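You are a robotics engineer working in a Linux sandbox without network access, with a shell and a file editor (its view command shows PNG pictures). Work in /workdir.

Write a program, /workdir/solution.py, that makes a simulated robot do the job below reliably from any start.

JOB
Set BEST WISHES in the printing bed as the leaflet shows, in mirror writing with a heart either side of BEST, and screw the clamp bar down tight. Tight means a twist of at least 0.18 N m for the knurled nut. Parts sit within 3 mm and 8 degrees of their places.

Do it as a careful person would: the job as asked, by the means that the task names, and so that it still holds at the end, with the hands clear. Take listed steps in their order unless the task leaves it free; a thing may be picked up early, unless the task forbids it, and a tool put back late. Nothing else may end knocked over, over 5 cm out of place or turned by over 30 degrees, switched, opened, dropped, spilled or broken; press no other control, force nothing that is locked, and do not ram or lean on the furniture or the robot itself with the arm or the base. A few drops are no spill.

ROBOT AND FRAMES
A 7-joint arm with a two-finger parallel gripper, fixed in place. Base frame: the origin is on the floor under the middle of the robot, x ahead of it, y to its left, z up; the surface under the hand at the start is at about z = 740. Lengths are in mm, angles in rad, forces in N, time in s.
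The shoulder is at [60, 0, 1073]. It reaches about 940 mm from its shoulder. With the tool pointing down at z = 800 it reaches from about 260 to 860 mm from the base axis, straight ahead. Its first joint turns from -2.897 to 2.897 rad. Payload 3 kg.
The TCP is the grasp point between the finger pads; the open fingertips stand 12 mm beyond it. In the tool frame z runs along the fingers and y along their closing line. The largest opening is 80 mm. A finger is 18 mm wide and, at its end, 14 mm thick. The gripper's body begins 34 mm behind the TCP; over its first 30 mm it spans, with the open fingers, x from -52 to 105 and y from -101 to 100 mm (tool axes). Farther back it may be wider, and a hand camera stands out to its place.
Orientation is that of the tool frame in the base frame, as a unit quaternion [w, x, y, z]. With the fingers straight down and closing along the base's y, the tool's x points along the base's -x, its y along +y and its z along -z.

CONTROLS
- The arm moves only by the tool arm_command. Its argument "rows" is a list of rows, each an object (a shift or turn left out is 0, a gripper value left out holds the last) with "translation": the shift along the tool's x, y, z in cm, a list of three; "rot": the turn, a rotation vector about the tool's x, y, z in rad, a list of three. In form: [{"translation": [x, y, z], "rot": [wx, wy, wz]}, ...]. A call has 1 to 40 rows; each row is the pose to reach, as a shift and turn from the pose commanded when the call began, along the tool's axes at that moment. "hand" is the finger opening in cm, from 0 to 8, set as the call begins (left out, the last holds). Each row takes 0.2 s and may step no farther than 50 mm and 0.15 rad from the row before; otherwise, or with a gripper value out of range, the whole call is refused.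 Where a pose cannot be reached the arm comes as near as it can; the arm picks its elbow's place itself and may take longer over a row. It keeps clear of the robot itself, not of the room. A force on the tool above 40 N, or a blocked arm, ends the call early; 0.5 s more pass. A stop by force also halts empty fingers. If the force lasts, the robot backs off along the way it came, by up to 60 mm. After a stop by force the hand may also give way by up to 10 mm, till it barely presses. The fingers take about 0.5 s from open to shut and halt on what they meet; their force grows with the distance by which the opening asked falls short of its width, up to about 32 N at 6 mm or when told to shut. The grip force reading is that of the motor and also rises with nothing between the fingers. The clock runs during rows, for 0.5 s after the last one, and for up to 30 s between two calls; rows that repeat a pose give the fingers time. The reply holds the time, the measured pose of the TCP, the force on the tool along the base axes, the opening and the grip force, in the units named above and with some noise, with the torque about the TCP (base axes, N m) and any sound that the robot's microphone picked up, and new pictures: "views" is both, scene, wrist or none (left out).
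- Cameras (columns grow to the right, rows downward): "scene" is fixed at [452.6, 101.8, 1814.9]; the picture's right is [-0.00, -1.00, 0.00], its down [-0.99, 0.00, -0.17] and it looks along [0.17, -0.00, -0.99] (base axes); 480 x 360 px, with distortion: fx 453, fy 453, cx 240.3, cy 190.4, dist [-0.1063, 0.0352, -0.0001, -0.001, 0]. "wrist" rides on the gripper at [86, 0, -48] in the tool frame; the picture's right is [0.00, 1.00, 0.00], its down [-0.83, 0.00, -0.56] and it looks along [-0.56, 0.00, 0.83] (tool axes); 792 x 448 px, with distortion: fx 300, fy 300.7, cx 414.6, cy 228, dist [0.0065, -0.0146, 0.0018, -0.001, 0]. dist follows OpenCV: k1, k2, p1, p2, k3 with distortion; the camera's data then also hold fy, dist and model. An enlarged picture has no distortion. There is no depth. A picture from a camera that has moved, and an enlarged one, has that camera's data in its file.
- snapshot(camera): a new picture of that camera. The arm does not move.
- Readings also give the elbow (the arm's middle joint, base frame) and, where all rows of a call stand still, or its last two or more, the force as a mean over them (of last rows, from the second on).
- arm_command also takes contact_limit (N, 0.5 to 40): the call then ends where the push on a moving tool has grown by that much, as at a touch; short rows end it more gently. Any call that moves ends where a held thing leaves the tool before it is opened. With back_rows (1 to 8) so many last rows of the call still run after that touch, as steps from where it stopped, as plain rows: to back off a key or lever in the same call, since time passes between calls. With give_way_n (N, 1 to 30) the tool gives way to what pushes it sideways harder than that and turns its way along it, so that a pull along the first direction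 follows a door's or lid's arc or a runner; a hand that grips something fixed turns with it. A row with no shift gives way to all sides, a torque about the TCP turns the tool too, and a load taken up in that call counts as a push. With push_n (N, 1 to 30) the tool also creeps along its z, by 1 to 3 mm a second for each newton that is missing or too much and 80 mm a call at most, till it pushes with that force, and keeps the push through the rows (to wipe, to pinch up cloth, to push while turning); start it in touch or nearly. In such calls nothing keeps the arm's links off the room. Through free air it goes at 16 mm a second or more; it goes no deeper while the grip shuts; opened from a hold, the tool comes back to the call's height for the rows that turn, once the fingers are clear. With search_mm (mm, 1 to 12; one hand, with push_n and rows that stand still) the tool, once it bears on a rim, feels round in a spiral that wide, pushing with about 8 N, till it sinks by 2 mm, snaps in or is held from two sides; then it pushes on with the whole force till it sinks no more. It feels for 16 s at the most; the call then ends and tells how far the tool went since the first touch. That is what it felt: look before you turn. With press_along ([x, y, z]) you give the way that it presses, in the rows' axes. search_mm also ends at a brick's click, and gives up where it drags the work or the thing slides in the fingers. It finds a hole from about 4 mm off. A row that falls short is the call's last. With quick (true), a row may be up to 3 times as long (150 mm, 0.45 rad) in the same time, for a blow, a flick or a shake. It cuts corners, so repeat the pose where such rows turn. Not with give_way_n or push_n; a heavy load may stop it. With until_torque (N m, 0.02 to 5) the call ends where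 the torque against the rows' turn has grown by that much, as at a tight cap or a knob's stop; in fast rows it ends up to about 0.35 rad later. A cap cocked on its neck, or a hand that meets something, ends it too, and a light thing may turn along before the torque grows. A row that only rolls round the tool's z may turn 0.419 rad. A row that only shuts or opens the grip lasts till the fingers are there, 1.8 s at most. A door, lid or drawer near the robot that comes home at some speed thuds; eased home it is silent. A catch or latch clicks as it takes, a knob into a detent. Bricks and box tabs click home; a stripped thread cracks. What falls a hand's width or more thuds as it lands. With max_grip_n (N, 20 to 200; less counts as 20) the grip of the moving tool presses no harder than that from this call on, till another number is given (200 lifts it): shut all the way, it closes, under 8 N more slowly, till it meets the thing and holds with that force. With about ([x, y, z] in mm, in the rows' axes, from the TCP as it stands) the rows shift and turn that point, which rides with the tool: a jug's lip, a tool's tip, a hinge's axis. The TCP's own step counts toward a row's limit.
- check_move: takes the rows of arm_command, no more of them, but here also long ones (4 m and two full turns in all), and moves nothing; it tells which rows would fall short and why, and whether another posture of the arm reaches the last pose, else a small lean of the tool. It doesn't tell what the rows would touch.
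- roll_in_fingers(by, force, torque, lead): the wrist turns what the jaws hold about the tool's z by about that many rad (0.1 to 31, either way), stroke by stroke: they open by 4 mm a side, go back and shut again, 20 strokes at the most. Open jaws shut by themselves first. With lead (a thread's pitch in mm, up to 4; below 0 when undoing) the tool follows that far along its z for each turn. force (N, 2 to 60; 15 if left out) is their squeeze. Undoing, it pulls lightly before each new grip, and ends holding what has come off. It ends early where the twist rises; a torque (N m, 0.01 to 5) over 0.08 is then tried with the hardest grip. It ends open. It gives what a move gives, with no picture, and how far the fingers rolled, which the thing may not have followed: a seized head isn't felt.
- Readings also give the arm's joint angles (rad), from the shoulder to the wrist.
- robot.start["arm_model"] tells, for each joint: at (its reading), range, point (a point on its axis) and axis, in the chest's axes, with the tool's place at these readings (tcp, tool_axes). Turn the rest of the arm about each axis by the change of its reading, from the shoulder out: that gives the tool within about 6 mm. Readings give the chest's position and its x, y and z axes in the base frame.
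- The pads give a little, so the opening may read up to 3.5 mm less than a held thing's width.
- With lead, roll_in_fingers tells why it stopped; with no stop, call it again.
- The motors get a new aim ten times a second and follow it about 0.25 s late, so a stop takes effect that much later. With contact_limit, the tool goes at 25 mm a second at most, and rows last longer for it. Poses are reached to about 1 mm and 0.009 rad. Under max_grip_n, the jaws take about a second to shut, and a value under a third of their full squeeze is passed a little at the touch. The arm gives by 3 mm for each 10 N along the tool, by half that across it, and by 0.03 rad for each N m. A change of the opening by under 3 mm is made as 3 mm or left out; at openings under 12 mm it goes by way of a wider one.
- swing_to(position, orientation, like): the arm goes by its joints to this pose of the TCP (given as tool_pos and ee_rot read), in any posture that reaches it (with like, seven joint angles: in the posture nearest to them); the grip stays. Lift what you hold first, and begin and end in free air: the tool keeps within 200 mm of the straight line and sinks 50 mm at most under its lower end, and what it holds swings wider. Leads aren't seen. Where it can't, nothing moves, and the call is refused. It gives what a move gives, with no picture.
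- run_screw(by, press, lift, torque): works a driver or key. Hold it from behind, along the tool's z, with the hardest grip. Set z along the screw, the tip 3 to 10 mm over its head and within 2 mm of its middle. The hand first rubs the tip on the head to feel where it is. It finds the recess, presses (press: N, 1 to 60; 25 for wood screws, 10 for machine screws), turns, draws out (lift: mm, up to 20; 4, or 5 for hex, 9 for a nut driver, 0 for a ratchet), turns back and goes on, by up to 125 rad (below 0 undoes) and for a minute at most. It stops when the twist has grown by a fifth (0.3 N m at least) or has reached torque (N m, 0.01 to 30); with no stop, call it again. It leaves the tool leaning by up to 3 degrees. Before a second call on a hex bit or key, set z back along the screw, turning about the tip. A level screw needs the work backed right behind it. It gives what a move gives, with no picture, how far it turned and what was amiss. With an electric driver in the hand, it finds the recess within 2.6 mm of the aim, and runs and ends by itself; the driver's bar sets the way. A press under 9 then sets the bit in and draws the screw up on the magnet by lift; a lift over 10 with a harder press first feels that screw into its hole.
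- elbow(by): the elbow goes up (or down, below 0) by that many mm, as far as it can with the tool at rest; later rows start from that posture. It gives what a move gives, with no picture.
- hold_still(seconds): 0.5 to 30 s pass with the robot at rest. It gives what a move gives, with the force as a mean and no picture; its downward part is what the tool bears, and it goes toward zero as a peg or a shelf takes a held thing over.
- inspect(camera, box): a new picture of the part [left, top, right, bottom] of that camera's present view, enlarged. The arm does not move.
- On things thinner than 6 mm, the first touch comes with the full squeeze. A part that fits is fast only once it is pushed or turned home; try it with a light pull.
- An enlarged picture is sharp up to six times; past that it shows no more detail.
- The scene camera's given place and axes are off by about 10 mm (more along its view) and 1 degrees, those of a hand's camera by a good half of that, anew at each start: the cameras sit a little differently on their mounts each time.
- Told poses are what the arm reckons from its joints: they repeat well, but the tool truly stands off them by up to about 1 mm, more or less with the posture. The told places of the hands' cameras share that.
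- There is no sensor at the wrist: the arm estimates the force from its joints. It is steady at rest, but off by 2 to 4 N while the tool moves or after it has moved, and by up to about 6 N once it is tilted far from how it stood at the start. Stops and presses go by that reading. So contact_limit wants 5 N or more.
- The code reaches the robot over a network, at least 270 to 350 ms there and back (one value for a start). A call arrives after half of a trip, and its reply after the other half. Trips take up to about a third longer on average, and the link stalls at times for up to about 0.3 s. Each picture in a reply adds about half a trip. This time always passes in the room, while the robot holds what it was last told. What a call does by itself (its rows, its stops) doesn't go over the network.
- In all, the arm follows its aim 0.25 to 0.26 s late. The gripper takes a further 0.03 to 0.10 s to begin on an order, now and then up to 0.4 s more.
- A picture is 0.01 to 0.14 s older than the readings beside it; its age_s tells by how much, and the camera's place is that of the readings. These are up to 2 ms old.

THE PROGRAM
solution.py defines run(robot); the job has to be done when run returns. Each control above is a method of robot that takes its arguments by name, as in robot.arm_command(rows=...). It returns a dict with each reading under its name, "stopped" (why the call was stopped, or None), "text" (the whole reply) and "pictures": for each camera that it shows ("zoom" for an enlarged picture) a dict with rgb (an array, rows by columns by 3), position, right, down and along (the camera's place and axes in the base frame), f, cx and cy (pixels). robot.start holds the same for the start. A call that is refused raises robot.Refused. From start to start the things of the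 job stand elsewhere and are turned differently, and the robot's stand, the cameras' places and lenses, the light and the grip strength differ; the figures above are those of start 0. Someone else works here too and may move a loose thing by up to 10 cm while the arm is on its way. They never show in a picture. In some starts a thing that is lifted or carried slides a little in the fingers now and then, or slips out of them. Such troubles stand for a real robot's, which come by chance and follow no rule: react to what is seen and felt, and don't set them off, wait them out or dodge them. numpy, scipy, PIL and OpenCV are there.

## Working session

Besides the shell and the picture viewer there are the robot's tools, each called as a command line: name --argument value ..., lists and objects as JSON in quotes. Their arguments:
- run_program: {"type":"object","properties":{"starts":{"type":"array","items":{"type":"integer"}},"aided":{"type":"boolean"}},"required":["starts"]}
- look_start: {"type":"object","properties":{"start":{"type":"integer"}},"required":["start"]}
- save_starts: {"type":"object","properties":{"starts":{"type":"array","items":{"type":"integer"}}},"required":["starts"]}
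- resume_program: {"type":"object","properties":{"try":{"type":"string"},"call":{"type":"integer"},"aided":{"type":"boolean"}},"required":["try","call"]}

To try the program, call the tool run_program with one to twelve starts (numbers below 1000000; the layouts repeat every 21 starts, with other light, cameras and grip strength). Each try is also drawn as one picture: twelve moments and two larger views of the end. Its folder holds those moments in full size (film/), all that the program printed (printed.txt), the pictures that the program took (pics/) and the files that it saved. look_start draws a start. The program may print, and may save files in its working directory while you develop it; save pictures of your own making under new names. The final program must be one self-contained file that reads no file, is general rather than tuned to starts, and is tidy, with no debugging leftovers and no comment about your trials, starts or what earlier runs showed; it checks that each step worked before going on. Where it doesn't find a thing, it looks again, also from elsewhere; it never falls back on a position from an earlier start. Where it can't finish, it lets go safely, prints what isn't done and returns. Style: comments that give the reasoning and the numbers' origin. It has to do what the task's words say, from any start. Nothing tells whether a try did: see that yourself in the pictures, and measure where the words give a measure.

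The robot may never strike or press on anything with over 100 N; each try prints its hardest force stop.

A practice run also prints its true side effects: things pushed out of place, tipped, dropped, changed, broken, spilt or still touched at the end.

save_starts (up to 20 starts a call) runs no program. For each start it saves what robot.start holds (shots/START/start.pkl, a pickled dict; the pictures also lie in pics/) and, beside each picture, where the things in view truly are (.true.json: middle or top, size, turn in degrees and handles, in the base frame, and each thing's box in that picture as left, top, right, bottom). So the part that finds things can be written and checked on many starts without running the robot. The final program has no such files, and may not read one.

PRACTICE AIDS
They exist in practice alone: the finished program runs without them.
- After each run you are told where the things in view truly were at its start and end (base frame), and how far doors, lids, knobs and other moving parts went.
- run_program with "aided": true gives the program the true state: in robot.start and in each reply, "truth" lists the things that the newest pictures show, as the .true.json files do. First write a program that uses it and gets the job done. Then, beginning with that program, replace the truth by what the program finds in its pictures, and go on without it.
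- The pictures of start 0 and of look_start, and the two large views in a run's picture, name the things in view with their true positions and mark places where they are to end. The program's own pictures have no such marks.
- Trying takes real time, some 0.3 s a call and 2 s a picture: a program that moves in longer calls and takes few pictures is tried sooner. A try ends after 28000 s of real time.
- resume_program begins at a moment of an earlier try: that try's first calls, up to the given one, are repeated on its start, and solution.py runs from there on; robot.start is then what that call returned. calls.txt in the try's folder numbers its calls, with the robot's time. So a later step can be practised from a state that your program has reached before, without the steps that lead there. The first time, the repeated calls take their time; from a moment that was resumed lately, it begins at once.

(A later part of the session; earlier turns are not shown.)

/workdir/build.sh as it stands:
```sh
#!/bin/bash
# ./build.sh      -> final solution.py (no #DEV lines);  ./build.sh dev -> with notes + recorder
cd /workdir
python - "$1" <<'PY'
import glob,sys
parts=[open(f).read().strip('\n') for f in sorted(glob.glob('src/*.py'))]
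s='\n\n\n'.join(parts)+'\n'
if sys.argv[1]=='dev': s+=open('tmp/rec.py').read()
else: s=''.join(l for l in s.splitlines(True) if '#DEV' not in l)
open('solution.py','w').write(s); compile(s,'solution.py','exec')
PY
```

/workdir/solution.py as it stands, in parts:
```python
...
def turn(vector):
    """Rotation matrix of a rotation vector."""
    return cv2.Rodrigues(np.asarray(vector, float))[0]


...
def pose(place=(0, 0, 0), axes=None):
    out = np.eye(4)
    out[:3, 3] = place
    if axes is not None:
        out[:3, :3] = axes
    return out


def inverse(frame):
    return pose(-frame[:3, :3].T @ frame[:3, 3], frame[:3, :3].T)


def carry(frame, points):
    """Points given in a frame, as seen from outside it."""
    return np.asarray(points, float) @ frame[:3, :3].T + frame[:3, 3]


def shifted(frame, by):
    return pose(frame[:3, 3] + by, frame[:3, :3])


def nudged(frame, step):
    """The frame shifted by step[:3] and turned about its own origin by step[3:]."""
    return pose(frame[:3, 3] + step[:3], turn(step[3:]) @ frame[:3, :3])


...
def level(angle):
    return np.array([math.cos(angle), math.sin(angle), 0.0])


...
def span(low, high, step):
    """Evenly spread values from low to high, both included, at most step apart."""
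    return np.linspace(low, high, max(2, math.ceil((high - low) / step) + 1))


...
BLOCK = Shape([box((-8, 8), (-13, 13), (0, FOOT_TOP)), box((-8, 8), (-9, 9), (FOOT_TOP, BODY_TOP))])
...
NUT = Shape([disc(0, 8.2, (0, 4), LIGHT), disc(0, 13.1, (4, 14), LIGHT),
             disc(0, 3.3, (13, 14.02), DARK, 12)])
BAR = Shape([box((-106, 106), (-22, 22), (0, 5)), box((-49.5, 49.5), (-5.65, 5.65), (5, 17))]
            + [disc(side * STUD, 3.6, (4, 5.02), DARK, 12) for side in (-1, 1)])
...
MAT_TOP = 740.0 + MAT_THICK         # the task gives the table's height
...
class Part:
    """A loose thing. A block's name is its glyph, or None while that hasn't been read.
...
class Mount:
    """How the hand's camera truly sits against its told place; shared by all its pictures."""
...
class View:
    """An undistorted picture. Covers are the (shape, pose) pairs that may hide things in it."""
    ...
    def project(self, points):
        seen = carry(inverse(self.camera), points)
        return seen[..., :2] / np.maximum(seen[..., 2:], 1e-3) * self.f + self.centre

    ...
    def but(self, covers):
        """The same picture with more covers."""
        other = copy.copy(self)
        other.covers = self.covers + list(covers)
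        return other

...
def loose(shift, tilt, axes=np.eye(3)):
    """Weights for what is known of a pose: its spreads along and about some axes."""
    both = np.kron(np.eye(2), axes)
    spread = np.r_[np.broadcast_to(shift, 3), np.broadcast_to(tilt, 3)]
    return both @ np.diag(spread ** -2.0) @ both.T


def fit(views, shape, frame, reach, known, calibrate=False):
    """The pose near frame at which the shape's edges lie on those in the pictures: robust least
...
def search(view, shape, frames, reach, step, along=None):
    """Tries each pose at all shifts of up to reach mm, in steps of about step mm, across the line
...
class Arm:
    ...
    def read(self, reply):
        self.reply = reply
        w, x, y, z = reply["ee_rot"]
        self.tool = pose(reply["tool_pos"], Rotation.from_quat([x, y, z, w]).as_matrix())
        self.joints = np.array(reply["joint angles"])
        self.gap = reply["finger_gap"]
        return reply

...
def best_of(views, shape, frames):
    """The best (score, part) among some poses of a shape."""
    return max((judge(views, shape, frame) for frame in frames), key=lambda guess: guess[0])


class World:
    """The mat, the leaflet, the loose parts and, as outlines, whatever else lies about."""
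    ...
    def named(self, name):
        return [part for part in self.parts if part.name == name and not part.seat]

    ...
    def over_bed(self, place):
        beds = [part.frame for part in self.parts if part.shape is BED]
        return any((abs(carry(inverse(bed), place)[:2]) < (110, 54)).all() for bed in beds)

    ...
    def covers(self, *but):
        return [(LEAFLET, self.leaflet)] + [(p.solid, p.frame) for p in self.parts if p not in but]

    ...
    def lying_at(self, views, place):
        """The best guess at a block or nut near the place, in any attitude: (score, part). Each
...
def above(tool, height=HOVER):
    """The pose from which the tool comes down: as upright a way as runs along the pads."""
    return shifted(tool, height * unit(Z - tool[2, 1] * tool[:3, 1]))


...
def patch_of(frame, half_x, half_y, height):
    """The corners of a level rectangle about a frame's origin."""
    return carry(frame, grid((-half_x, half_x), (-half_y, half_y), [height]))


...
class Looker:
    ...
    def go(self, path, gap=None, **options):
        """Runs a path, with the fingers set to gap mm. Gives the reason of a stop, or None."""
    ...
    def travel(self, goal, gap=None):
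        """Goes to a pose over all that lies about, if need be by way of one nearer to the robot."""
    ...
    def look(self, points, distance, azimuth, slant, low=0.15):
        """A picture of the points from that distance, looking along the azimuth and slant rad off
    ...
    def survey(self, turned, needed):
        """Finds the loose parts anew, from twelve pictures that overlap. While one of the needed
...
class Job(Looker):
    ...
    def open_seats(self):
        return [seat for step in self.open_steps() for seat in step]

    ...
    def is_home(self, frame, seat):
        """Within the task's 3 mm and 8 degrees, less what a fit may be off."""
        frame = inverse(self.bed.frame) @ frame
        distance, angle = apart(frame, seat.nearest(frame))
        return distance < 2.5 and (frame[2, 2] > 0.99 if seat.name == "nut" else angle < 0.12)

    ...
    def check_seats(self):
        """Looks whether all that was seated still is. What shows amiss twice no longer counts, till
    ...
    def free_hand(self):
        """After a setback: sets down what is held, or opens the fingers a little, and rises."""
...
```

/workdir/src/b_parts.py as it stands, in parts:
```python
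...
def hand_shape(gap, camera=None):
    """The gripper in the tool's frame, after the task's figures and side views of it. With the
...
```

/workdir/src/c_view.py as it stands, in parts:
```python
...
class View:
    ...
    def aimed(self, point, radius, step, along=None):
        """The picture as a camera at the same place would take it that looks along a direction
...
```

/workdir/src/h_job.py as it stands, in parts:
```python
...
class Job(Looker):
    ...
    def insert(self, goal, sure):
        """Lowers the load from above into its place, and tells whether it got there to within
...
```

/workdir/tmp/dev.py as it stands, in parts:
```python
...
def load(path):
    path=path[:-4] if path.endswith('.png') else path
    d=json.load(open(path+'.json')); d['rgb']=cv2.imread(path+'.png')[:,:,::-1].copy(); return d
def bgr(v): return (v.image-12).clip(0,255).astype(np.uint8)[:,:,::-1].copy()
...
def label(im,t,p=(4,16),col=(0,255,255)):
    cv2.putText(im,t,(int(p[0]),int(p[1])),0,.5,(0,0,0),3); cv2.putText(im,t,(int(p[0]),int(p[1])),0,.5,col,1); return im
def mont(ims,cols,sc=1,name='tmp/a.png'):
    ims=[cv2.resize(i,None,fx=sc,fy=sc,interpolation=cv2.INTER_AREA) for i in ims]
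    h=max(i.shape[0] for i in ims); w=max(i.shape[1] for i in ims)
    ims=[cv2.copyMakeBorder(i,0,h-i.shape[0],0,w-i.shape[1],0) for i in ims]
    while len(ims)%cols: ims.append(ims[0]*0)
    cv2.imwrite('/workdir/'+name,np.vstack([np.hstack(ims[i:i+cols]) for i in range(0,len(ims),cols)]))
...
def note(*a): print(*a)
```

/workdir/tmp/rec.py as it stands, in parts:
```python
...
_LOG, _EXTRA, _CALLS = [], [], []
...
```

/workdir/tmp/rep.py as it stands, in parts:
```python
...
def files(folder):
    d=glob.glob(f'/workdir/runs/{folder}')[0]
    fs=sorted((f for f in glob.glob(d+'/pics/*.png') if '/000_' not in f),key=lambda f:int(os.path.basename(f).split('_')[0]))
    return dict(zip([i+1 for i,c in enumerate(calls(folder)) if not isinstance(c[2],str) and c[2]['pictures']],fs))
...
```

View /workdir/runs/035_start2224/film.png

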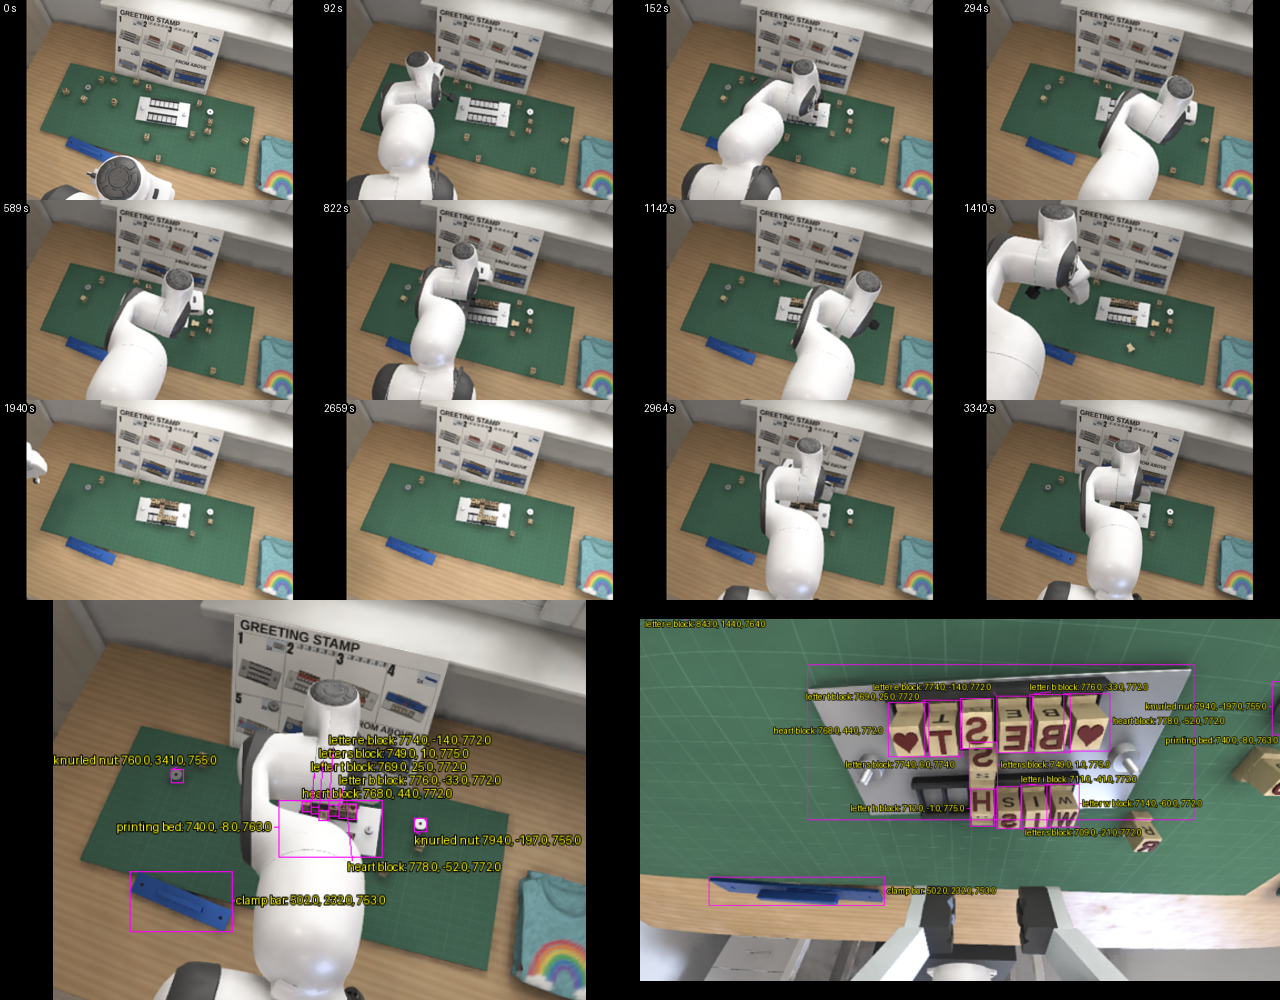

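```bash
cd /workdir && cat > tmp/drop3.py <<'E'


_Job = Job
def _name(t):
    w = t["name"].split()
    return w[1].upper() if w[0] == "letter" else {"heart": "heart", "clamp": "bar", "knurled": "nut"}.get(w[0])
def _centre(p):
    return carry(p.frame, (0, 0, {"bar": 8.5, "nut": 7}.get(p.name, 16)))
class Job(_Job):
    """many deliberate drops over the bed; the poses of fallen parts come from the truth"""
    def __init__(self, robot):
        super().__init__(robot)
        self.rng = np.random.default_rng(int(abs(robot.start["tool_pos"][0] * 1000 + robot.start["tool_pos"][1] * 10)))
        self.drops = [1, 2, 3, 4, 5, 6, 6, 7, 7, 8, 8, 9, 9, 10, 10, 11, 11, 12, 13, 13, 13, 14, 14, 14]
        self.stuck = 0

    def truth(self):
        return [t for t in _CALLS[0][-1][2]["truth"] if _name(t)]

    def unmatched(self, truth):
        return [t for t in truth if math.dist(t["centre"], self.bed.middle) < 170 and _name(t) not in "NOR"
                and all(math.dist(_centre(p), t["centre"]) > 5 for p in self.world.parts if p is not self.bed)]

    def oracle(self, views, t):
        part = Part(_name(t), None)
        shape, mid = part.shape, np.array((0, 0, {"bar": 8.5, "nut": 7}.get(part.name, 16)))
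        views = [v.but(self.world.covers()) for v in views]
        views = [v for v in views if (abs(v.project(np.array(t["centre"])) / v.image.shape[1::-1] - 0.5) < 0.47).all()]
        if len(views) < 2:
            return None
        tilt = math.radians(t["tilt"])
        ways = np.linspace(0, 2 * math.pi, int(1 + 40 * abs(math.sin(tilt)) * (3 if shape is BAR else 1)), endpoint=False)
        spins = [0] if shape is NUT else np.arange(20) * math.pi / 20 if shape is BLOCK else math.radians(t["yaw"]) + span(-.15, .15, .03)
        axes = [turn(level(w) * tilt) @ turn(Z * s) for w in ways for s in spins]
        frames = [pose(t["centre"] - a @ mid, a) for a in axes]
        total = collections.Counter()
        for v in views[:4]:
            for s, f in search(v, shape, frames, 1, 1.1):
                total[f[:3, :3].tobytes()] += s
        frames.sort(key=lambda f: -total[f[:3, :3].tobytes()])
        score, seen = best_of(views, shape, [fit(views, shape, f, 2.5, loose(1.5, 0.1)) for f in frames[:8]])
        part.frame = seen.frame
        note("   oracle", part.name, seen.name, "%.2f" % score, carry(inverse(self.bed.frame), np.array(t["centre"])), t["tilt"], _centre(part) - t["centre"])
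        return part

    def take_stock(self, turned):
        self.stuck += 1
        if self.stuck > 7:
            raise SystemError("stuck")
        if not self.bed:
            return super().take_stock(turned)
        world = self.world
        self.free_hand()
        world.parts = [p for p in world.parts if p is self.bed or p.seat or not world.over_bed(p.middle)]
        before = [(p.name, inverse(self.bed.frame) @ p.frame) for p in world.seated]
        self.check_seats()
        needed = [seat.name for seat in self.open_seats()]
        missing = lambda: any(len(world.named(n)) < needed.count(n) for n in needed)
        if not self.unmatched(self.truth()) and not missing() and self.stuck < 3:
            return
        views, numbers, truth = [], [], {}
        for way, slant in ((1.7, 0.5), (0.3, 0.5), (0, 0.05), (-1.3, 0.5), (3.0, 0.4)):
            try:
                views.append(self.look(patch_of(self.bed.frame, 125, 70, 20), 250, self.ahead + way, slant, 0.2))
            except Setback:
                continue
            numbers.append((len(_CALLS[0]), way, views[-1].camera, views[-1].f, views[-1].centre, self.arm.tool, self.arm.gap))
            truth.update({tuple(t["centre"]): t for t in self.truth() if all(math.dist(t["centre"], c) > 5 for c in truth)})
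        known = [(p.name, p.frame, bool(p.seat)) for p in world.parts]
        fallen = [p for t in self.unmatched(truth.values()) for p in [self.oracle(views, t)] if p]
        world.parts += fallen
        _EXTRA.append(dict(views=numbers, mat=world.mat, before=before, known=known, fallen=[(p.name, p.frame) for p in fallen], truth=list(truth.values())))
        if missing() or self.stuck > 3:
            world.parts = [p for p in world.parts if p is self.bed or p.seat or world.over_bed(p.middle)]
            keep = list(world.parts)
            self.survey(turned, [n for n in needed if n != "bar" or not world.named("bar")])
            world.parts = [p for p in world.parts if p in keep or not world.over_bed(p.middle)]
        for seat in self.open_seats():
            for part in world.named(seat.name):
                if part.shape is not NUT and self.is_home(part.frame, seat):
                    part.seat = seat

    def work(self):
        for _ in range(12):
            super().work()
            if not self.open_seats():
                return

    def set_in(self, seat, place):
        n = len(self.world.seated)
        if n in self.drops:
            self.drops.remove(n)
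            self.stuck = 0
            goal = above(self.bed.frame @ place @ self.grip.hold)
            spot = carry(self.bed.frame, (self.rng.uniform(-80, 80), self.rng.uniform(-45, 42), 0))
            if self.load.shape is BLOCK and self.rng.random() < 0.3:
                spot = carry(self.bed.frame, place[:3, 3] + (self.rng.uniform(-12, 12), self.rng.uniform(-12, 12), 0))
            if self.load.shape is BAR:
                spot = carry(self.bed.frame, (self.rng.uniform(-30, 30), self.rng.uniform(-30, 10), 0))
            goal = nudged(goal, (0, 0, 0, 0, 0, self.rng.uniform(-0.3, 0.3)))
            frame = goal @ inverse(self.grip.hold)
            goal = shifted(goal, (spot - frame[:3, 3]) * (1, 1, 0))
            goal[2, 3] += MAT_TOP + 50 - carry(frame, self.load.solid.corners)[:, 2].min()
            way = level(self.rng.uniform(0, 6.28)) * self.rng.uniform(2, 20)
            self.travel(shifted(goal, -1.5 * way))
            part, self.load = self.load, None
            self.world.parts.remove(part)
            self.go([shifted(goal, k * way) for k in (-0.5, 0.5, 1.5)], self.arm.gap + 8)
            self.go([above(self.arm.aim, 15)])
            note("DROP", part.name, n, carry(inverse(self.bed.frame), spot))
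            return self.take_stock(0)
        return super().set_in(seat, place)
E
./build.sh dev && cat tmp/drop3.py >> solution.py && python -c "
import resource,pickle,sys
exec(open('tmp/dev.py').read())
cases=pickle.load(open('tmp/ly_034_start2101.pkl','rb'))
c=cases[0]
w=World(c['mat']); w.parts=[Part(n,f) for n,f,s in c['parts']]
vs=[View(i,cam,f,ce,Mount()) for i,cam,f,ce,t in c['views']]
t=time.time(); print(w.lying_at(vs,c['place'])[0],time.time()-t, resource.getrusage(0).ru_maxrss/1e3,'MB')
"
```

```text
0.4487841670647763 6.450575590133667 236.696 MB
```

run_program --starts '[2227,2233]' --aided true

```text
start 2227: the program ran to its end; ended at 5190 s after 2191 calls; force stops 0; side effects: none; picture: runs/036_start2227/film.png
truly, at the start (base frame, mm): printing bed middle [701.0, 47.0, 763.0], turned -89.0 degrees; heart block middle [690.0, -131.0, 764.0], turned -121.0 degrees; letter b block middle [644.0, 310.0, 764.0], turned -90.0 degrees; letter e block middle [725.0, 282.0, 764.0], turned 70.0 degrees; letter s block middle [511.0, -166.0, 764.0], turned 72.0 degrees; letter t block middle [765.0, -252.0, 764.0], turned -171.0 degrees; heart block middle [666.0, 236.0, 764.0], turned -171.0 degrees; letter w block middle [568.0, -232.0, 764.0], turned 136.0 degrees; letter i block middle [625.0, 416.0, 764.0], turned 159.0 degrees; letter s block middle [744.0, -106.0, 764.0], turned 23.0 degrees; letter h block middle [664.0, -202.0, 764.0], turned 24.0 degrees; letter e block middle [784.0, 187.0, 764.0], turned -164.0 degrees; letter s block middle [585.0, 126.0, 764.0], turned -47.0 degrees; clamp bar middle [498.0, 209.0, 756.0], turned 85.0 degrees; knurled nut middle [676.0, 405.0, 755.0], turned -148.0 degrees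; knurled nut middle [809.0, -190.0, 755.0], turned -63.0 degrees
truly, at the end (base frame, mm): printing bed middle [700.0, 47.0, 763.0], turned -90.0 degrees; heart block middle [733.0, 96.0, 772.0], turned -90.0 degrees; letter b block middle [732.0, 18.0, 772.0], turned -91.0 degrees; letter e block middle [668.0, 76.0, 772.0], turned -90.0 degrees; letter s block middle [667.0, 38.0, 772.0], turned -90.0 degrees; letter t block middle [733.0, 76.0, 772.0], turned -91.0 degrees; heart block middle [732.0, -1.0, 772.0], turned -90.0 degrees; letter w block middle [668.0, -1.0, 772.0], turned -90.0 degrees; letter i block middle [668.0, 19.0, 772.0], turned -90.0 degrees; letter s block middle [668.0, 96.0, 772.0], turned -90.0 degrees; letter h block middle [667.0, 57.0, 772.0], turned -90.0 degrees; letter e block middle [733.0, 37.0, 772.0], turned -90.0 degrees; letter s block middle [733.0, 57.0, 772.0], turned -90.0 degrees; clamp bar middle [700.0, 47.0, 774.0], turned 90.0 degrees; knurled nut middle [700.0, -42.0, 777.0], turned -9.0 degrees; knurled nut middle [700.0, 136.0, 778.0], turned -167.0 degrees
Setback: the I isn't where it was
Setback: the I isn't where it was
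Setback: the H isn't where it was
Setback: the H isn't where it was
Setback: no nut can be gripped
Setback: no nut can be gripped
Setback: the nut on the bed can't be gripped
Setback: the nut on the bed can't be gripped
Setback: no nut can be gripped
Setback: no nut can be gripped
Setback: no nut can be gripped
The type is set and the clamp bar is screwed down.
cpu 435 calls 2191

start 2233: the program ran to its end; ended at 2795 s after 1221 calls; force stops 0; side effects: none; picture: runs/036_start2233/film.png
truly, at the start (base frame, mm): printing bed middle [628.0, 128.0, 763.0], turned -65.0 degrees; heart block middle [730.0, -62.0, 764.0], turned -134.0 degrees; letter b block middle [714.0, 403.0, 764.0], turned 127.0 degrees; letter e block middle [742.0, 352.0, 764.0], turned -61.0 degrees; letter s block middle [477.0, -57.0, 756.0], turned -2.0 degrees; letter t block middle [659.0, -129.0, 764.0], turned -103.0 degrees; heart block middle [804.0, 267.0, 764.0], turned -2.0 degrees; letter w block middle [373.0, -61.0, 756.0], turned -136.0 degrees; letter i block middle [772.0, 469.0, 764.0], turned -81.0 degrees; letter s block middle [768.0, 0.0, 764.0], turned -143.0 degrees; letter h block middle [733.0, -210.0, 764.0], turned -177.0 degrees; letter e block middle [736.0, 304.0, 764.0], turned 164.0 degrees; letter s block middle [553.0, 459.0, 764.0], turned 140.0 degrees; clamp bar middle [479.0, 341.0, 755.0], turned 83.0 degrees; knurled nut middle [702.0, 548.0, 755.0], turned 173.0 degrees; knurled nut middle [691.0, -216.0, 755.0], turned -55.0 degrees
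truly, at the end (base frame, mm): printing bed middle [628.0, 128.0, 763.0], turned -66.0 degrees; heart block middle [677.0, 96.0, 772.0], turned -65.0 degrees; letter b block middle [669.0, 115.0, 772.0], turned -66.0 degrees; letter e block middle [661.0, 132.0, 772.0], turned -66.0 degrees; letter t block middle [645.0, 168.0, 772.0], turned -66.0 degrees; heart block middle [637.0, 185.0, 772.0], turned -65.0 degrees; letter w block middle [618.0, 70.0, 772.0], turned -66.0 degrees; letter i block middle [610.0, 88.0, 772.0], turned -64.0 degrees; letter s block middle [602.0, 105.0, 772.0], turned -66.0 degrees; letter h block middle [607.0, 172.0, 772.0], turned -150.0 degrees; letter e block middle [582.0, 319.0, 764.0], turned -90.0 degrees; letter s block middle [653.0, 150.0, 772.0], turned -66.0 degrees; clamp bar middle [479.0, 341.0, 755.0], turned 83.0 degrees; knurled nut middle [702.0, 548.0, 755.0], turned 173.0 degrees; knurled nut middle [691.0, -216.0, 755.0], turned -55.0 degrees; green project board middle [660.0, 150.0, 744.0], turned -90.0 degrees
Setback: the heart isn't where it was
Setback: the heart isn't where it was
Setback: the heart isn't where it was
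Setback: the B isn't where it was
Setback: the B has left the fingers
Setback: the W has left the fingers
Setback: the W isn't where it was
Setback: the W isn't where it was
Setback: the W isn't where it was
Setback: the H isn't where it was
Setback: the H isn't where it was
Setback: the H isn't where it was
Setback: the H isn't where it was
Setback: the H isn't where it was
Setback: the H isn't where it was
Setback: the H isn't where it was
Traceback (most recent call last):
  File "solution.py", line 2312, in run
    _run(Rec())
    ~~~~^^^^^^^
  File "solution.py", line 2273, in run
    job.work()
    ~~~~~~~~^^
  File "solution.py", line 2403, in work
    super().work()
    ~~~~~~~~~~~~^^
  File "solution.py", line 1820, in work
    self.take_stock((0, 0.5, -0.5)[setbacks % 3])
    ~~~~~~~~~~~~~~~^^^^^^^^^^^^^^^^^^^^^^^^^^^^^^
  File "solution.py", line 2367, in take_stock
    raise SystemError("stuck")
SystemError: stuck

cpu 264 calls 1221
```

```bash
cd /workdir; cat > tmp/keep.py <<'E'
# copy the labelled bed views of oracle runs to tmp/data (one pickle for each sample)
import sys,glob,pickle,os,cv2; sys.path.insert(0,'/workdir/tmp')
from rep import files
os.makedirs('/workdir/tmp/data',exist_ok=True)
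for d in sorted(glob.glob(f'/workdir/runs/{sys.argv[1]}*/extra.pkl')):
    f=d.split('/')[-2]; F=files(f); ex=pickle.load(open(d,'rb'))
    for e in ex:
        if not e['views']: continue
        e['png']=[open(F[v[0]],'rb').read() for v in e['views']]
        pickle.dump(e,open(f"/workdir/tmp/data/{f.split('start')[1]}_{e['views'][0][0]:04d}.pkl",'wb'))
    print(f,len(ex))
E
ls runs/036_start2227/pics | wc -l; python tmp/keep.py 036; du -sh tmp/data; grep -h "oracle\|DROP\|Setback\|rake" runs/036_start2227/log.txt | cut -c1-130
```

```text
1244
036_start2227 42
036_start2233 26
138M	tmp/data
DROP B 1 [-37.4  22.4   0. ]
   oracle B None 0.55 [-44.6   1.5  20. ] 95 [ 0.2 -0.6  0.3]
DROP E 2 [ 59.  -27.1   0. ]
   oracle E None 0.57 [71.4 10.1 19.9] 95 [ 1.2 -1.   0.9]
DROP S 3 [78.2 -6.7 -0. ]
   oracle S S 0.48 [ 13.8 -34.6  26. ] 61 [ 0.7 -1.8  1. ]
DROP T 4 [-76.6 -23.9   0. ]
   oracle T T 0.59 [-80.2 -25.4  24.1] 0 [ 0.3 -1.3  0.1]
DROP heart 5 [-5.1 26.8  0. ]
   oracle heart heart 0.67 [ 2.3 -1.8 20. ] 95 [ 0.1 -0.9  0.5]
DROP W 6 [ 51.6 -25.4   8. ]
   oracle W W 0.44 [50.4  5.6 24.9] 74 [ 0.5 -1.3  0. ]
DROP W 6 [ 41.3 -36.9   8. ]
   oracle W W 0.55 [ 33.8 -17.   33. ] 0 [ 0.9 -0.9  1.3]
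DROP I 7 [20.3 16.  -0. ]
   oracle I None 0.63 [  0.6 -36.6  26. ] 90 [ 0.1 -1.2 -0.1]
DROP I 7 [ 34.7 -26.6   8. ]
   oracle I I 0.56 [48.1 -4.3 19.9] 101 [ 0.4 -0.8 -0.3]
## call 571 Setback: the I isn't where it was
## call 588 Setback: the I isn't where it was
DROP S 8 [  8.7 -23.3   8. ]
   oracle S None 0.60 [-18.4 -30.2  26. ] 90 [-0.4 -0.6  0. ]
   oracle S None 0.58 [-18.2 -30.2  26. ] 90 [-0.3 -0.4 -0.2]
   oracle S None 0.60 [-18.  -30.6  26. ] 90 [-0.3 -0.6 -0.2]
   oracle S None 0.60 [-18.3 -30.5  26.1] 90 [-0.2 -0.6 -0.2]
   oracle S None 0.58 [-18.2 -30.3  26. ] 90 [-0.2 -0.6  0.1]
DROP S 8 [ 43.4 -31.1   0. ]
   oracle W None -0.09 [ 47.8 -32.2  23.9] 0 [ 0.4 -1.3 -0.2]
   oracle S S 0.54 [ 36.8 -36.   54.9] 8 [ 0.2 -1.   0.7]
DROP H 9 [ 29.2 -42.9  -0. ]
   oracle H None 0.48 [  25.3 -130.2   12. ] 101 [-0.2 -0.5 -0.4]
DROP H 9 [ -2.4 -31.5   0. ]
   oracle H None 0.56 [-63.9  -5.7  22.1] 97 [ 0.3 -1.1 -0.7]
## call 1014 Setback: the H isn't where it was
## call 1032 Setback: the H isn't where it was
DROP E 10 [-20.2 -37.6   8. ]
   oracle E E 0.50 [ -4.9 -27.6  55. ] 0 [-0.2 -1.1  0.8]
   oracle S None 0.05 [  8.  -32.8  24. ] 0 [-0.1 -1.6 -0.1]
   oracle H None -0.24 [-11.  -32.5  24. ] 0 [-0.4 -0.7 -0.4]
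DROP E 10 [-67.6   2.3   0. ]
   oracle E None 0.62 [-119.1  -31.    13.2] 108 [-0.1  0.8 -0.1]
DROP S 11 [60.3 -1.9  0. ]
   oracle S None 0.58 [76.6 21.2 20.9] 108 [ 1.1 -1.   0.3]
DROP S 11 [-39.7 -27.    8. ]
   oracle S None 0.57 [-63.8   0.3  20.1] 95 [ 0.1 -0.4  0.4]
DROP bar 12 [12.  -6.4  0. ]
   oracle heart heart 0.45 [-49.1  32.9  24.1] 1 [ 0.2 -0.3  0.3]
   oracle W None -0.39 [ 48.  -33.5  24. ] 0 [ 0.2 -0.5  0.4]
   oracle I None -0.26 [ 28.  -33.2  24. ] 0 [ 0.4 -0.9  0.5]
   oracle bar bar 0.67 [12.4 -7.  40. ] 30 [ 0.4 -1.1 -0.1]
   oracle heart heart 0.59 [-49.1  34.9  27. ] 20 [ 0.8 -0.5  0.4]
DROP nut 13 [19.1  2.9 -0. ]
   oracle nut nut 0.70 [40.4 13.4 40. ] 8 [ 0.6 -1.1  0.2]
DROP nut 13 [  1.9 -44.2  -0. ]
   oracle nut nut 0.57 [-22.1 -77.6   7.1] 180 [-0.7 -0.6 -0.2]
DROP nut 13 [ 52.  -15.3   0. ]
   oracle W W 0.29 [ 47.7 -33.7  24.9] 5 [-0.3 -1.6  0.2]
   oracle nut nut 0.70 [ 41.  -13.6  39. ] 12 [-0.  -1.4  0.9]
rake nut [622.3  66.4 754.8] [-35.   0.   0.]
## call 1708 Setback: no nut can be gripped
   oracle nut nut 0.54 [ -22.  -106.     7.1] 180 [-0.5 -1.5 -0.3]
rake nut [622.3  66.4 754.8] [ -0. -35.   0.]
## call 1729 Setback: no nut can be gripped
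DROP nut 14 [67.5 11.4  0. ]
   oracle nut nut 0.64 [58.3 11.9 34.9] 91 [ 0.1 -1.5  0.8]
rake nut [712.1 -13.5 783.8] [ 24.7 -24.7   0. ]
## call 1801 Setback: the nut on the bed can't be gripped
   oracle nut nut 0.58 [61.2 18.6 34.9] 91 [ 0.1 -1.5  0.5]
rake nut [719.1 -16.5 783.5] [ 24.7 -24.7   0. ]
## call 1821 Setback: the nut on the bed can't be gripped
   oracle nut nut 0.52 [  6.6 125.9  12.8] 90 [ 1.4 -1.3 -0.1]
DROP nut 14 [-55.1 -44.2   0. ]
   oracle nut nut 0.59 [-40.9 -90.    7.1] 180 [ 0.2 -1.   0. ]
rake nut [610.2  86.  755. ] [ 0. 35.  0.]
## call 1906 Setback: no nut can be gripped
   oracle nut nut 0.58 [-71.  -88.9   7.2] 180 [-0.2 -1.  -0.4]
rake nut [610.2  86.  755. ] [ -0. -35.   0.]
## call 1927 Setback: no nut can be gripped
rake nut [610.2  86.  755. ] [ -0. -35.   0.]
## call 1948 Setback: no nut can be gripped
DROP nut 14 [-51.3   5.    0. ]
```

```bash
cd /workdir && grep -h "oracle\|Setback\|rake" runs/036_start2233/log.txt | cut -c1-100 | uniq | head -50; grep -h -B2 "isn't where" runs/036_start22*/log.txt | grep -v "^--" | cut -c1-110 | awk 'NR%3==1{a=$0} NR%3==2{b=$0} NR%3==0{print $3, a, b}' | cut -c1-170
```

```text
## call 45 Setback: the heart isn't where it was
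## call 51 Setback: the heart isn't where it was
## call 69 Setback: the heart isn't where it was
   oracle B None 0.50 [-44.7  -7.   23.1] 54 [-0.9 -0.3  0.2]
## call 156 Setback: the B isn't where it was
   oracle B B 0.50 [-44.5  -6.9  23.1] 54 [-0.8 -0.3 -0.2]
## call 208 Setback: the B has left the fingers
   oracle B B 0.48 [-90.7  36.6  24.1] 0 [-0.6 -0.2  0. ]
   oracle E E 0.49 [-15.9  21.5  33. ] 0 [-0.  -0.4  0.5]
   oracle S S 0.55 [-9.8 39.5 25. ] 72 [ 1.4  0.  -0.5]
   oracle T None 0.57 [-87.3 -77.4   8.1] 90 [-0.8 -0.6 -0.7]
   oracle heart heart 0.55 [ 54.8 -27.7  33. ] 0 [ 1.2 -1.   0.3]
## call 596 Setback: the W has left the fingers
   oracle W W 0.58 [  24.1 -148.1    8.1] 90 [ 0.5 -0.8 -0.8]
## call 614 Setback: the W isn't where it was
## call 618 Setback: the W isn't where it was
## call 634 Setback: the W isn't where it was
   oracle W W 0.52 [ 95.6 -36.9  24. ] 0 [ 0.7 -1.2 -0.5]
   oracle W None -0.08 [ 47.7 -32.8  24. ] 0 [ 1.  -1.6 -1.2]
   oracle I I 0.57 [ 44.8 -39.2  55. ] 0 [ 1.  -1.   0.5]
   oracle I None 0.58 [  3.3 -86.1   8.1] 90 [-0.4 -1.2 -0.7]
   oracle S S 0.49 [  4.1 -43.6  28. ] 109 [ 0.  -0.6 -0.6]
   oracle S S 0.55 [ -0.  -38.4  33. ] 0 [ 0.1 -0.3  0.4]
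   oracle H None 0.12 [-49.7  -0.1  24. ] 180 [-0.5 -0.4 -1.7]
## call 998 Setback: the H isn't where it was
   oracle H None 0.13 [-49.7   0.   24.1] 180 [-0.4 -0.3 -1.6]
## call 1015 Setback: the H isn't where it was
   oracle H None 0.14 [-49.3  -0.3  24. ] 180 [-0.4 -0.3 -1.9]
## call 1033 Setback: the H isn't where it was
   oracle H None 0.11 [-49.5   0.   24. ] 180 [-0.4 -0.3 -2. ]
## call 1082 Setback: the H isn't where it was
   oracle H None 0.11 [-49.4  -0.   24. ] 180 [-0.4 -0.5 -1.8]
## call 1127 Setback: the H isn't where it was
   oracle H None 0.12 [-49.4   0.1  24. ] 180 [-0.6 -0.2 -2. ]
## call 1173 Setback: the H isn't where it was
   oracle H None 0.11 [-49.7  -0.1  24. ] 180 [-0.5 -0.2 -2.2]
## call 1219 Setback: the H isn't where it was
571 move I [ 541.3 -331.5  763. ] w18/27 [ 0.   0.  28.5] lean 0>0 seat t=1297    hover None -0.07 [-5.8  4.1 -0. ] 20.4 deg [11.6 14.5  0. ]
588 move I [ 541.3 -331.5  763. ] w18/27 [ 0.   0.  28.5] lean 0>0 seat t=1342    hover None -0.06 [-4.7  3.1  0. ] 14.4 deg [10.7 13.7  0. ]
1014 move H [608.  227.5 761.7] w32/41 [10.1  2.7 16. ] lean 24>15 stop t=2375    hover None -0.04 [-10.3  -4.6  -1.5] 7.4 deg [15.5 15.8  0. ]
1032 move H [608.  227.5 761.7] w32/41 [10.1  2.7 16. ] lean 24>15 stop t=2417    hover None -0.04 [-10.1  -4.3  -1.7] 7.5 deg [15.4 15.7  0. ]
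45 move heart [804.9 266.6 763. ] w18/27 [-1.4  0.  31.9] lean 8>8 seat t=90    hover None -0.12 [ 1.7 -3.2 -0. ] 2.0 deg [ 9.9 12.6  0. ]
51 move heart [804.9 266.6 763. ] w18/27 [-1.4  0.  31.9] lean 8>8 seat t=102    hover None -0.11 [ 1.7 -3.7 -0. ] 1.7 deg [10.  12.7  0. ]
69 move heart [804.9 266.6 763. ] w18/27 [-1.4  0.  31.9] lean 8>8 seat t=140    hover None -0.11 [ 1.9 -3.5 -0. ] 1.8 deg [10.1 12.7  0. ]
156 move B [602.9 165.  770.6] w18/27 [ 8.5  0.  32.6] lean 17>38 stop t=331    hover None 0.18 [ 0.3  0.4 -0.3] 5.6 deg [12.9 14.1  9.8]
614 move W [517.1  18.3 813.2] w18/27 [ 0.   0.  28.5] lean 1>0 seat t=1386    hover None -0.04 [-9.2  5.1  0.2] 2.9 deg [10.7 13.3  0. ]
618 move W [517.1  18.3 813.2] w18/27 [ 0.   0.  28.5] lean 1>0 seat t=1403    hover None -0.04 [-9.2  4.4 -0.1] 3.3 deg [10.8 13.3  0. ]
634 move W [517.1  18.3 813.2] w18/27 [ 0.   0.  28.5] lean 1>0 seat t=1442    hover None -0.05 [-9.1  5.1  0. ] 2.3 deg [10.7 13.1  0. ]
998 move H [606.5 171.6 771.3] wNone/33 [0.1 0.  1.5] lean 0>0 stop t=2271    hover None 0.03 [ 0.9  0.1 -0.3] 1.0 deg [23.2 23.2  0. ]
1015 move H [606.6 171.7 771.4] wNone/33 [0.1 0.  1.5] lean 0>0 stop t=2322    hover None 0.02 [ 0.6 -0.1 -0.4] 1.5 deg [23.2 23.2  0. ]
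1033 move H [606.6 171.7 771.1] wNone/33 [0.1 0.  1.5] lean 0>0 stop t=2373    hover None 0.07 [ 1.3  0.  -0.1] 1.9 deg [20.7 20.7  0. ]
1082 move H [606.7 171.7 771. ] w26/35 [10.4  0.   2.9] lean 30>60 stop t=2485    hover None 0.35 [1.2 0.2 0. ] 2.4 deg [8.2 8.2 0. ]
1127 move H [606.6 171.5 771.2] wNone/33 [ 1.4 -0.   4.6] lean 7>7 stop t=2582    hover None 0.01 [ 0.7  0.1 -0.2] 1.6 deg [22.6 22.6  0. ]
1173 move H [606.4 171.8 771. ] w26/35 [ 8.7  0.  -2.1] lean 30>60 stop t=2689    hover None 0.30 [ 1.1 -0.   0.1] 1.0 deg [10.9 10.9  0. ]
1219 move H [606.5 171.8 770.8] w26/35 [10.4  0.   2.9] lean 30>60 stop t=2787    hover None 0.32 [1.2 0.2 0.2] 2.8 deg [9.3 9.3 0. ]
```

```bash
cd /workdir && cat > tmp/ds.py <<'E'
exec(open('/workdir/tmp/dev.py').read())
def note(*a): pass
def sample(name):
    e=pickle.load(open(f'/workdir/tmp/data/{name}.pkl','rb'))
    vs=[]
    for (n,way,cam,f,c,tool,gap),png in zip(e['views'],e['png']):
        rgb=cv2.imdecode(np.frombuffer(png,np.uint8),1)[:,:,::-1]
        v=View(rgb.astype(np.float32)+12,cam,f,c,Mount(),[(hand_shape(gap+2),tool)]); v.way=way; vs.append(v)
    w=World(e['mat']); w.parts=[]
    for n,f,s in e['known']:
        p=Part(n,f); p.seat=s or None; w.parts.append(p)
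    bed=w.parts[0]
    e['before']=[Part(n,bed.frame@f) for n,f in e['before']]
    e['fallen']=[Part(n,f) for n,f in e['fallen']]
    # the parts that fell, as against formerly seated ones
    e['new']=[p for p in e['fallen'] if all(math.dist(p.middle,q.middle)>9 for q in e['before'])]
    return w,vs,e
ALL=sorted(os.path.basename(f)[:-4] for f in glob.glob('/workdir/tmp/data/*.pkl'))
E
cat > tmp/k2.py <<'E'
exec(open('/workdir/tmp/ds.py').read())
ims=[];seen=[];good=[]
for n in ALL:
    w,vs,e=sample(n)
    for p in e['new']:
        if not w.over_bed(p.middle) or p.name=='bar' or any(math.dist(p.middle,s)<2 for s in seen): continue
        seen.append(p.middle); good.append(n)
        for v in (vs[1],vs[3]):
            s=v.aimed(p.middle,42,0.48); ims.append(label(bgr(s),n[2:]+p.name[0]))
mont(ims,8); print(len(good),len(ALL),[len(sample(n)[1]) for n in ALL[::10]])
E
python tmp/k2.py
```

```text
29 68 [5, 5, 5, 5, 5, 5, 5]
```

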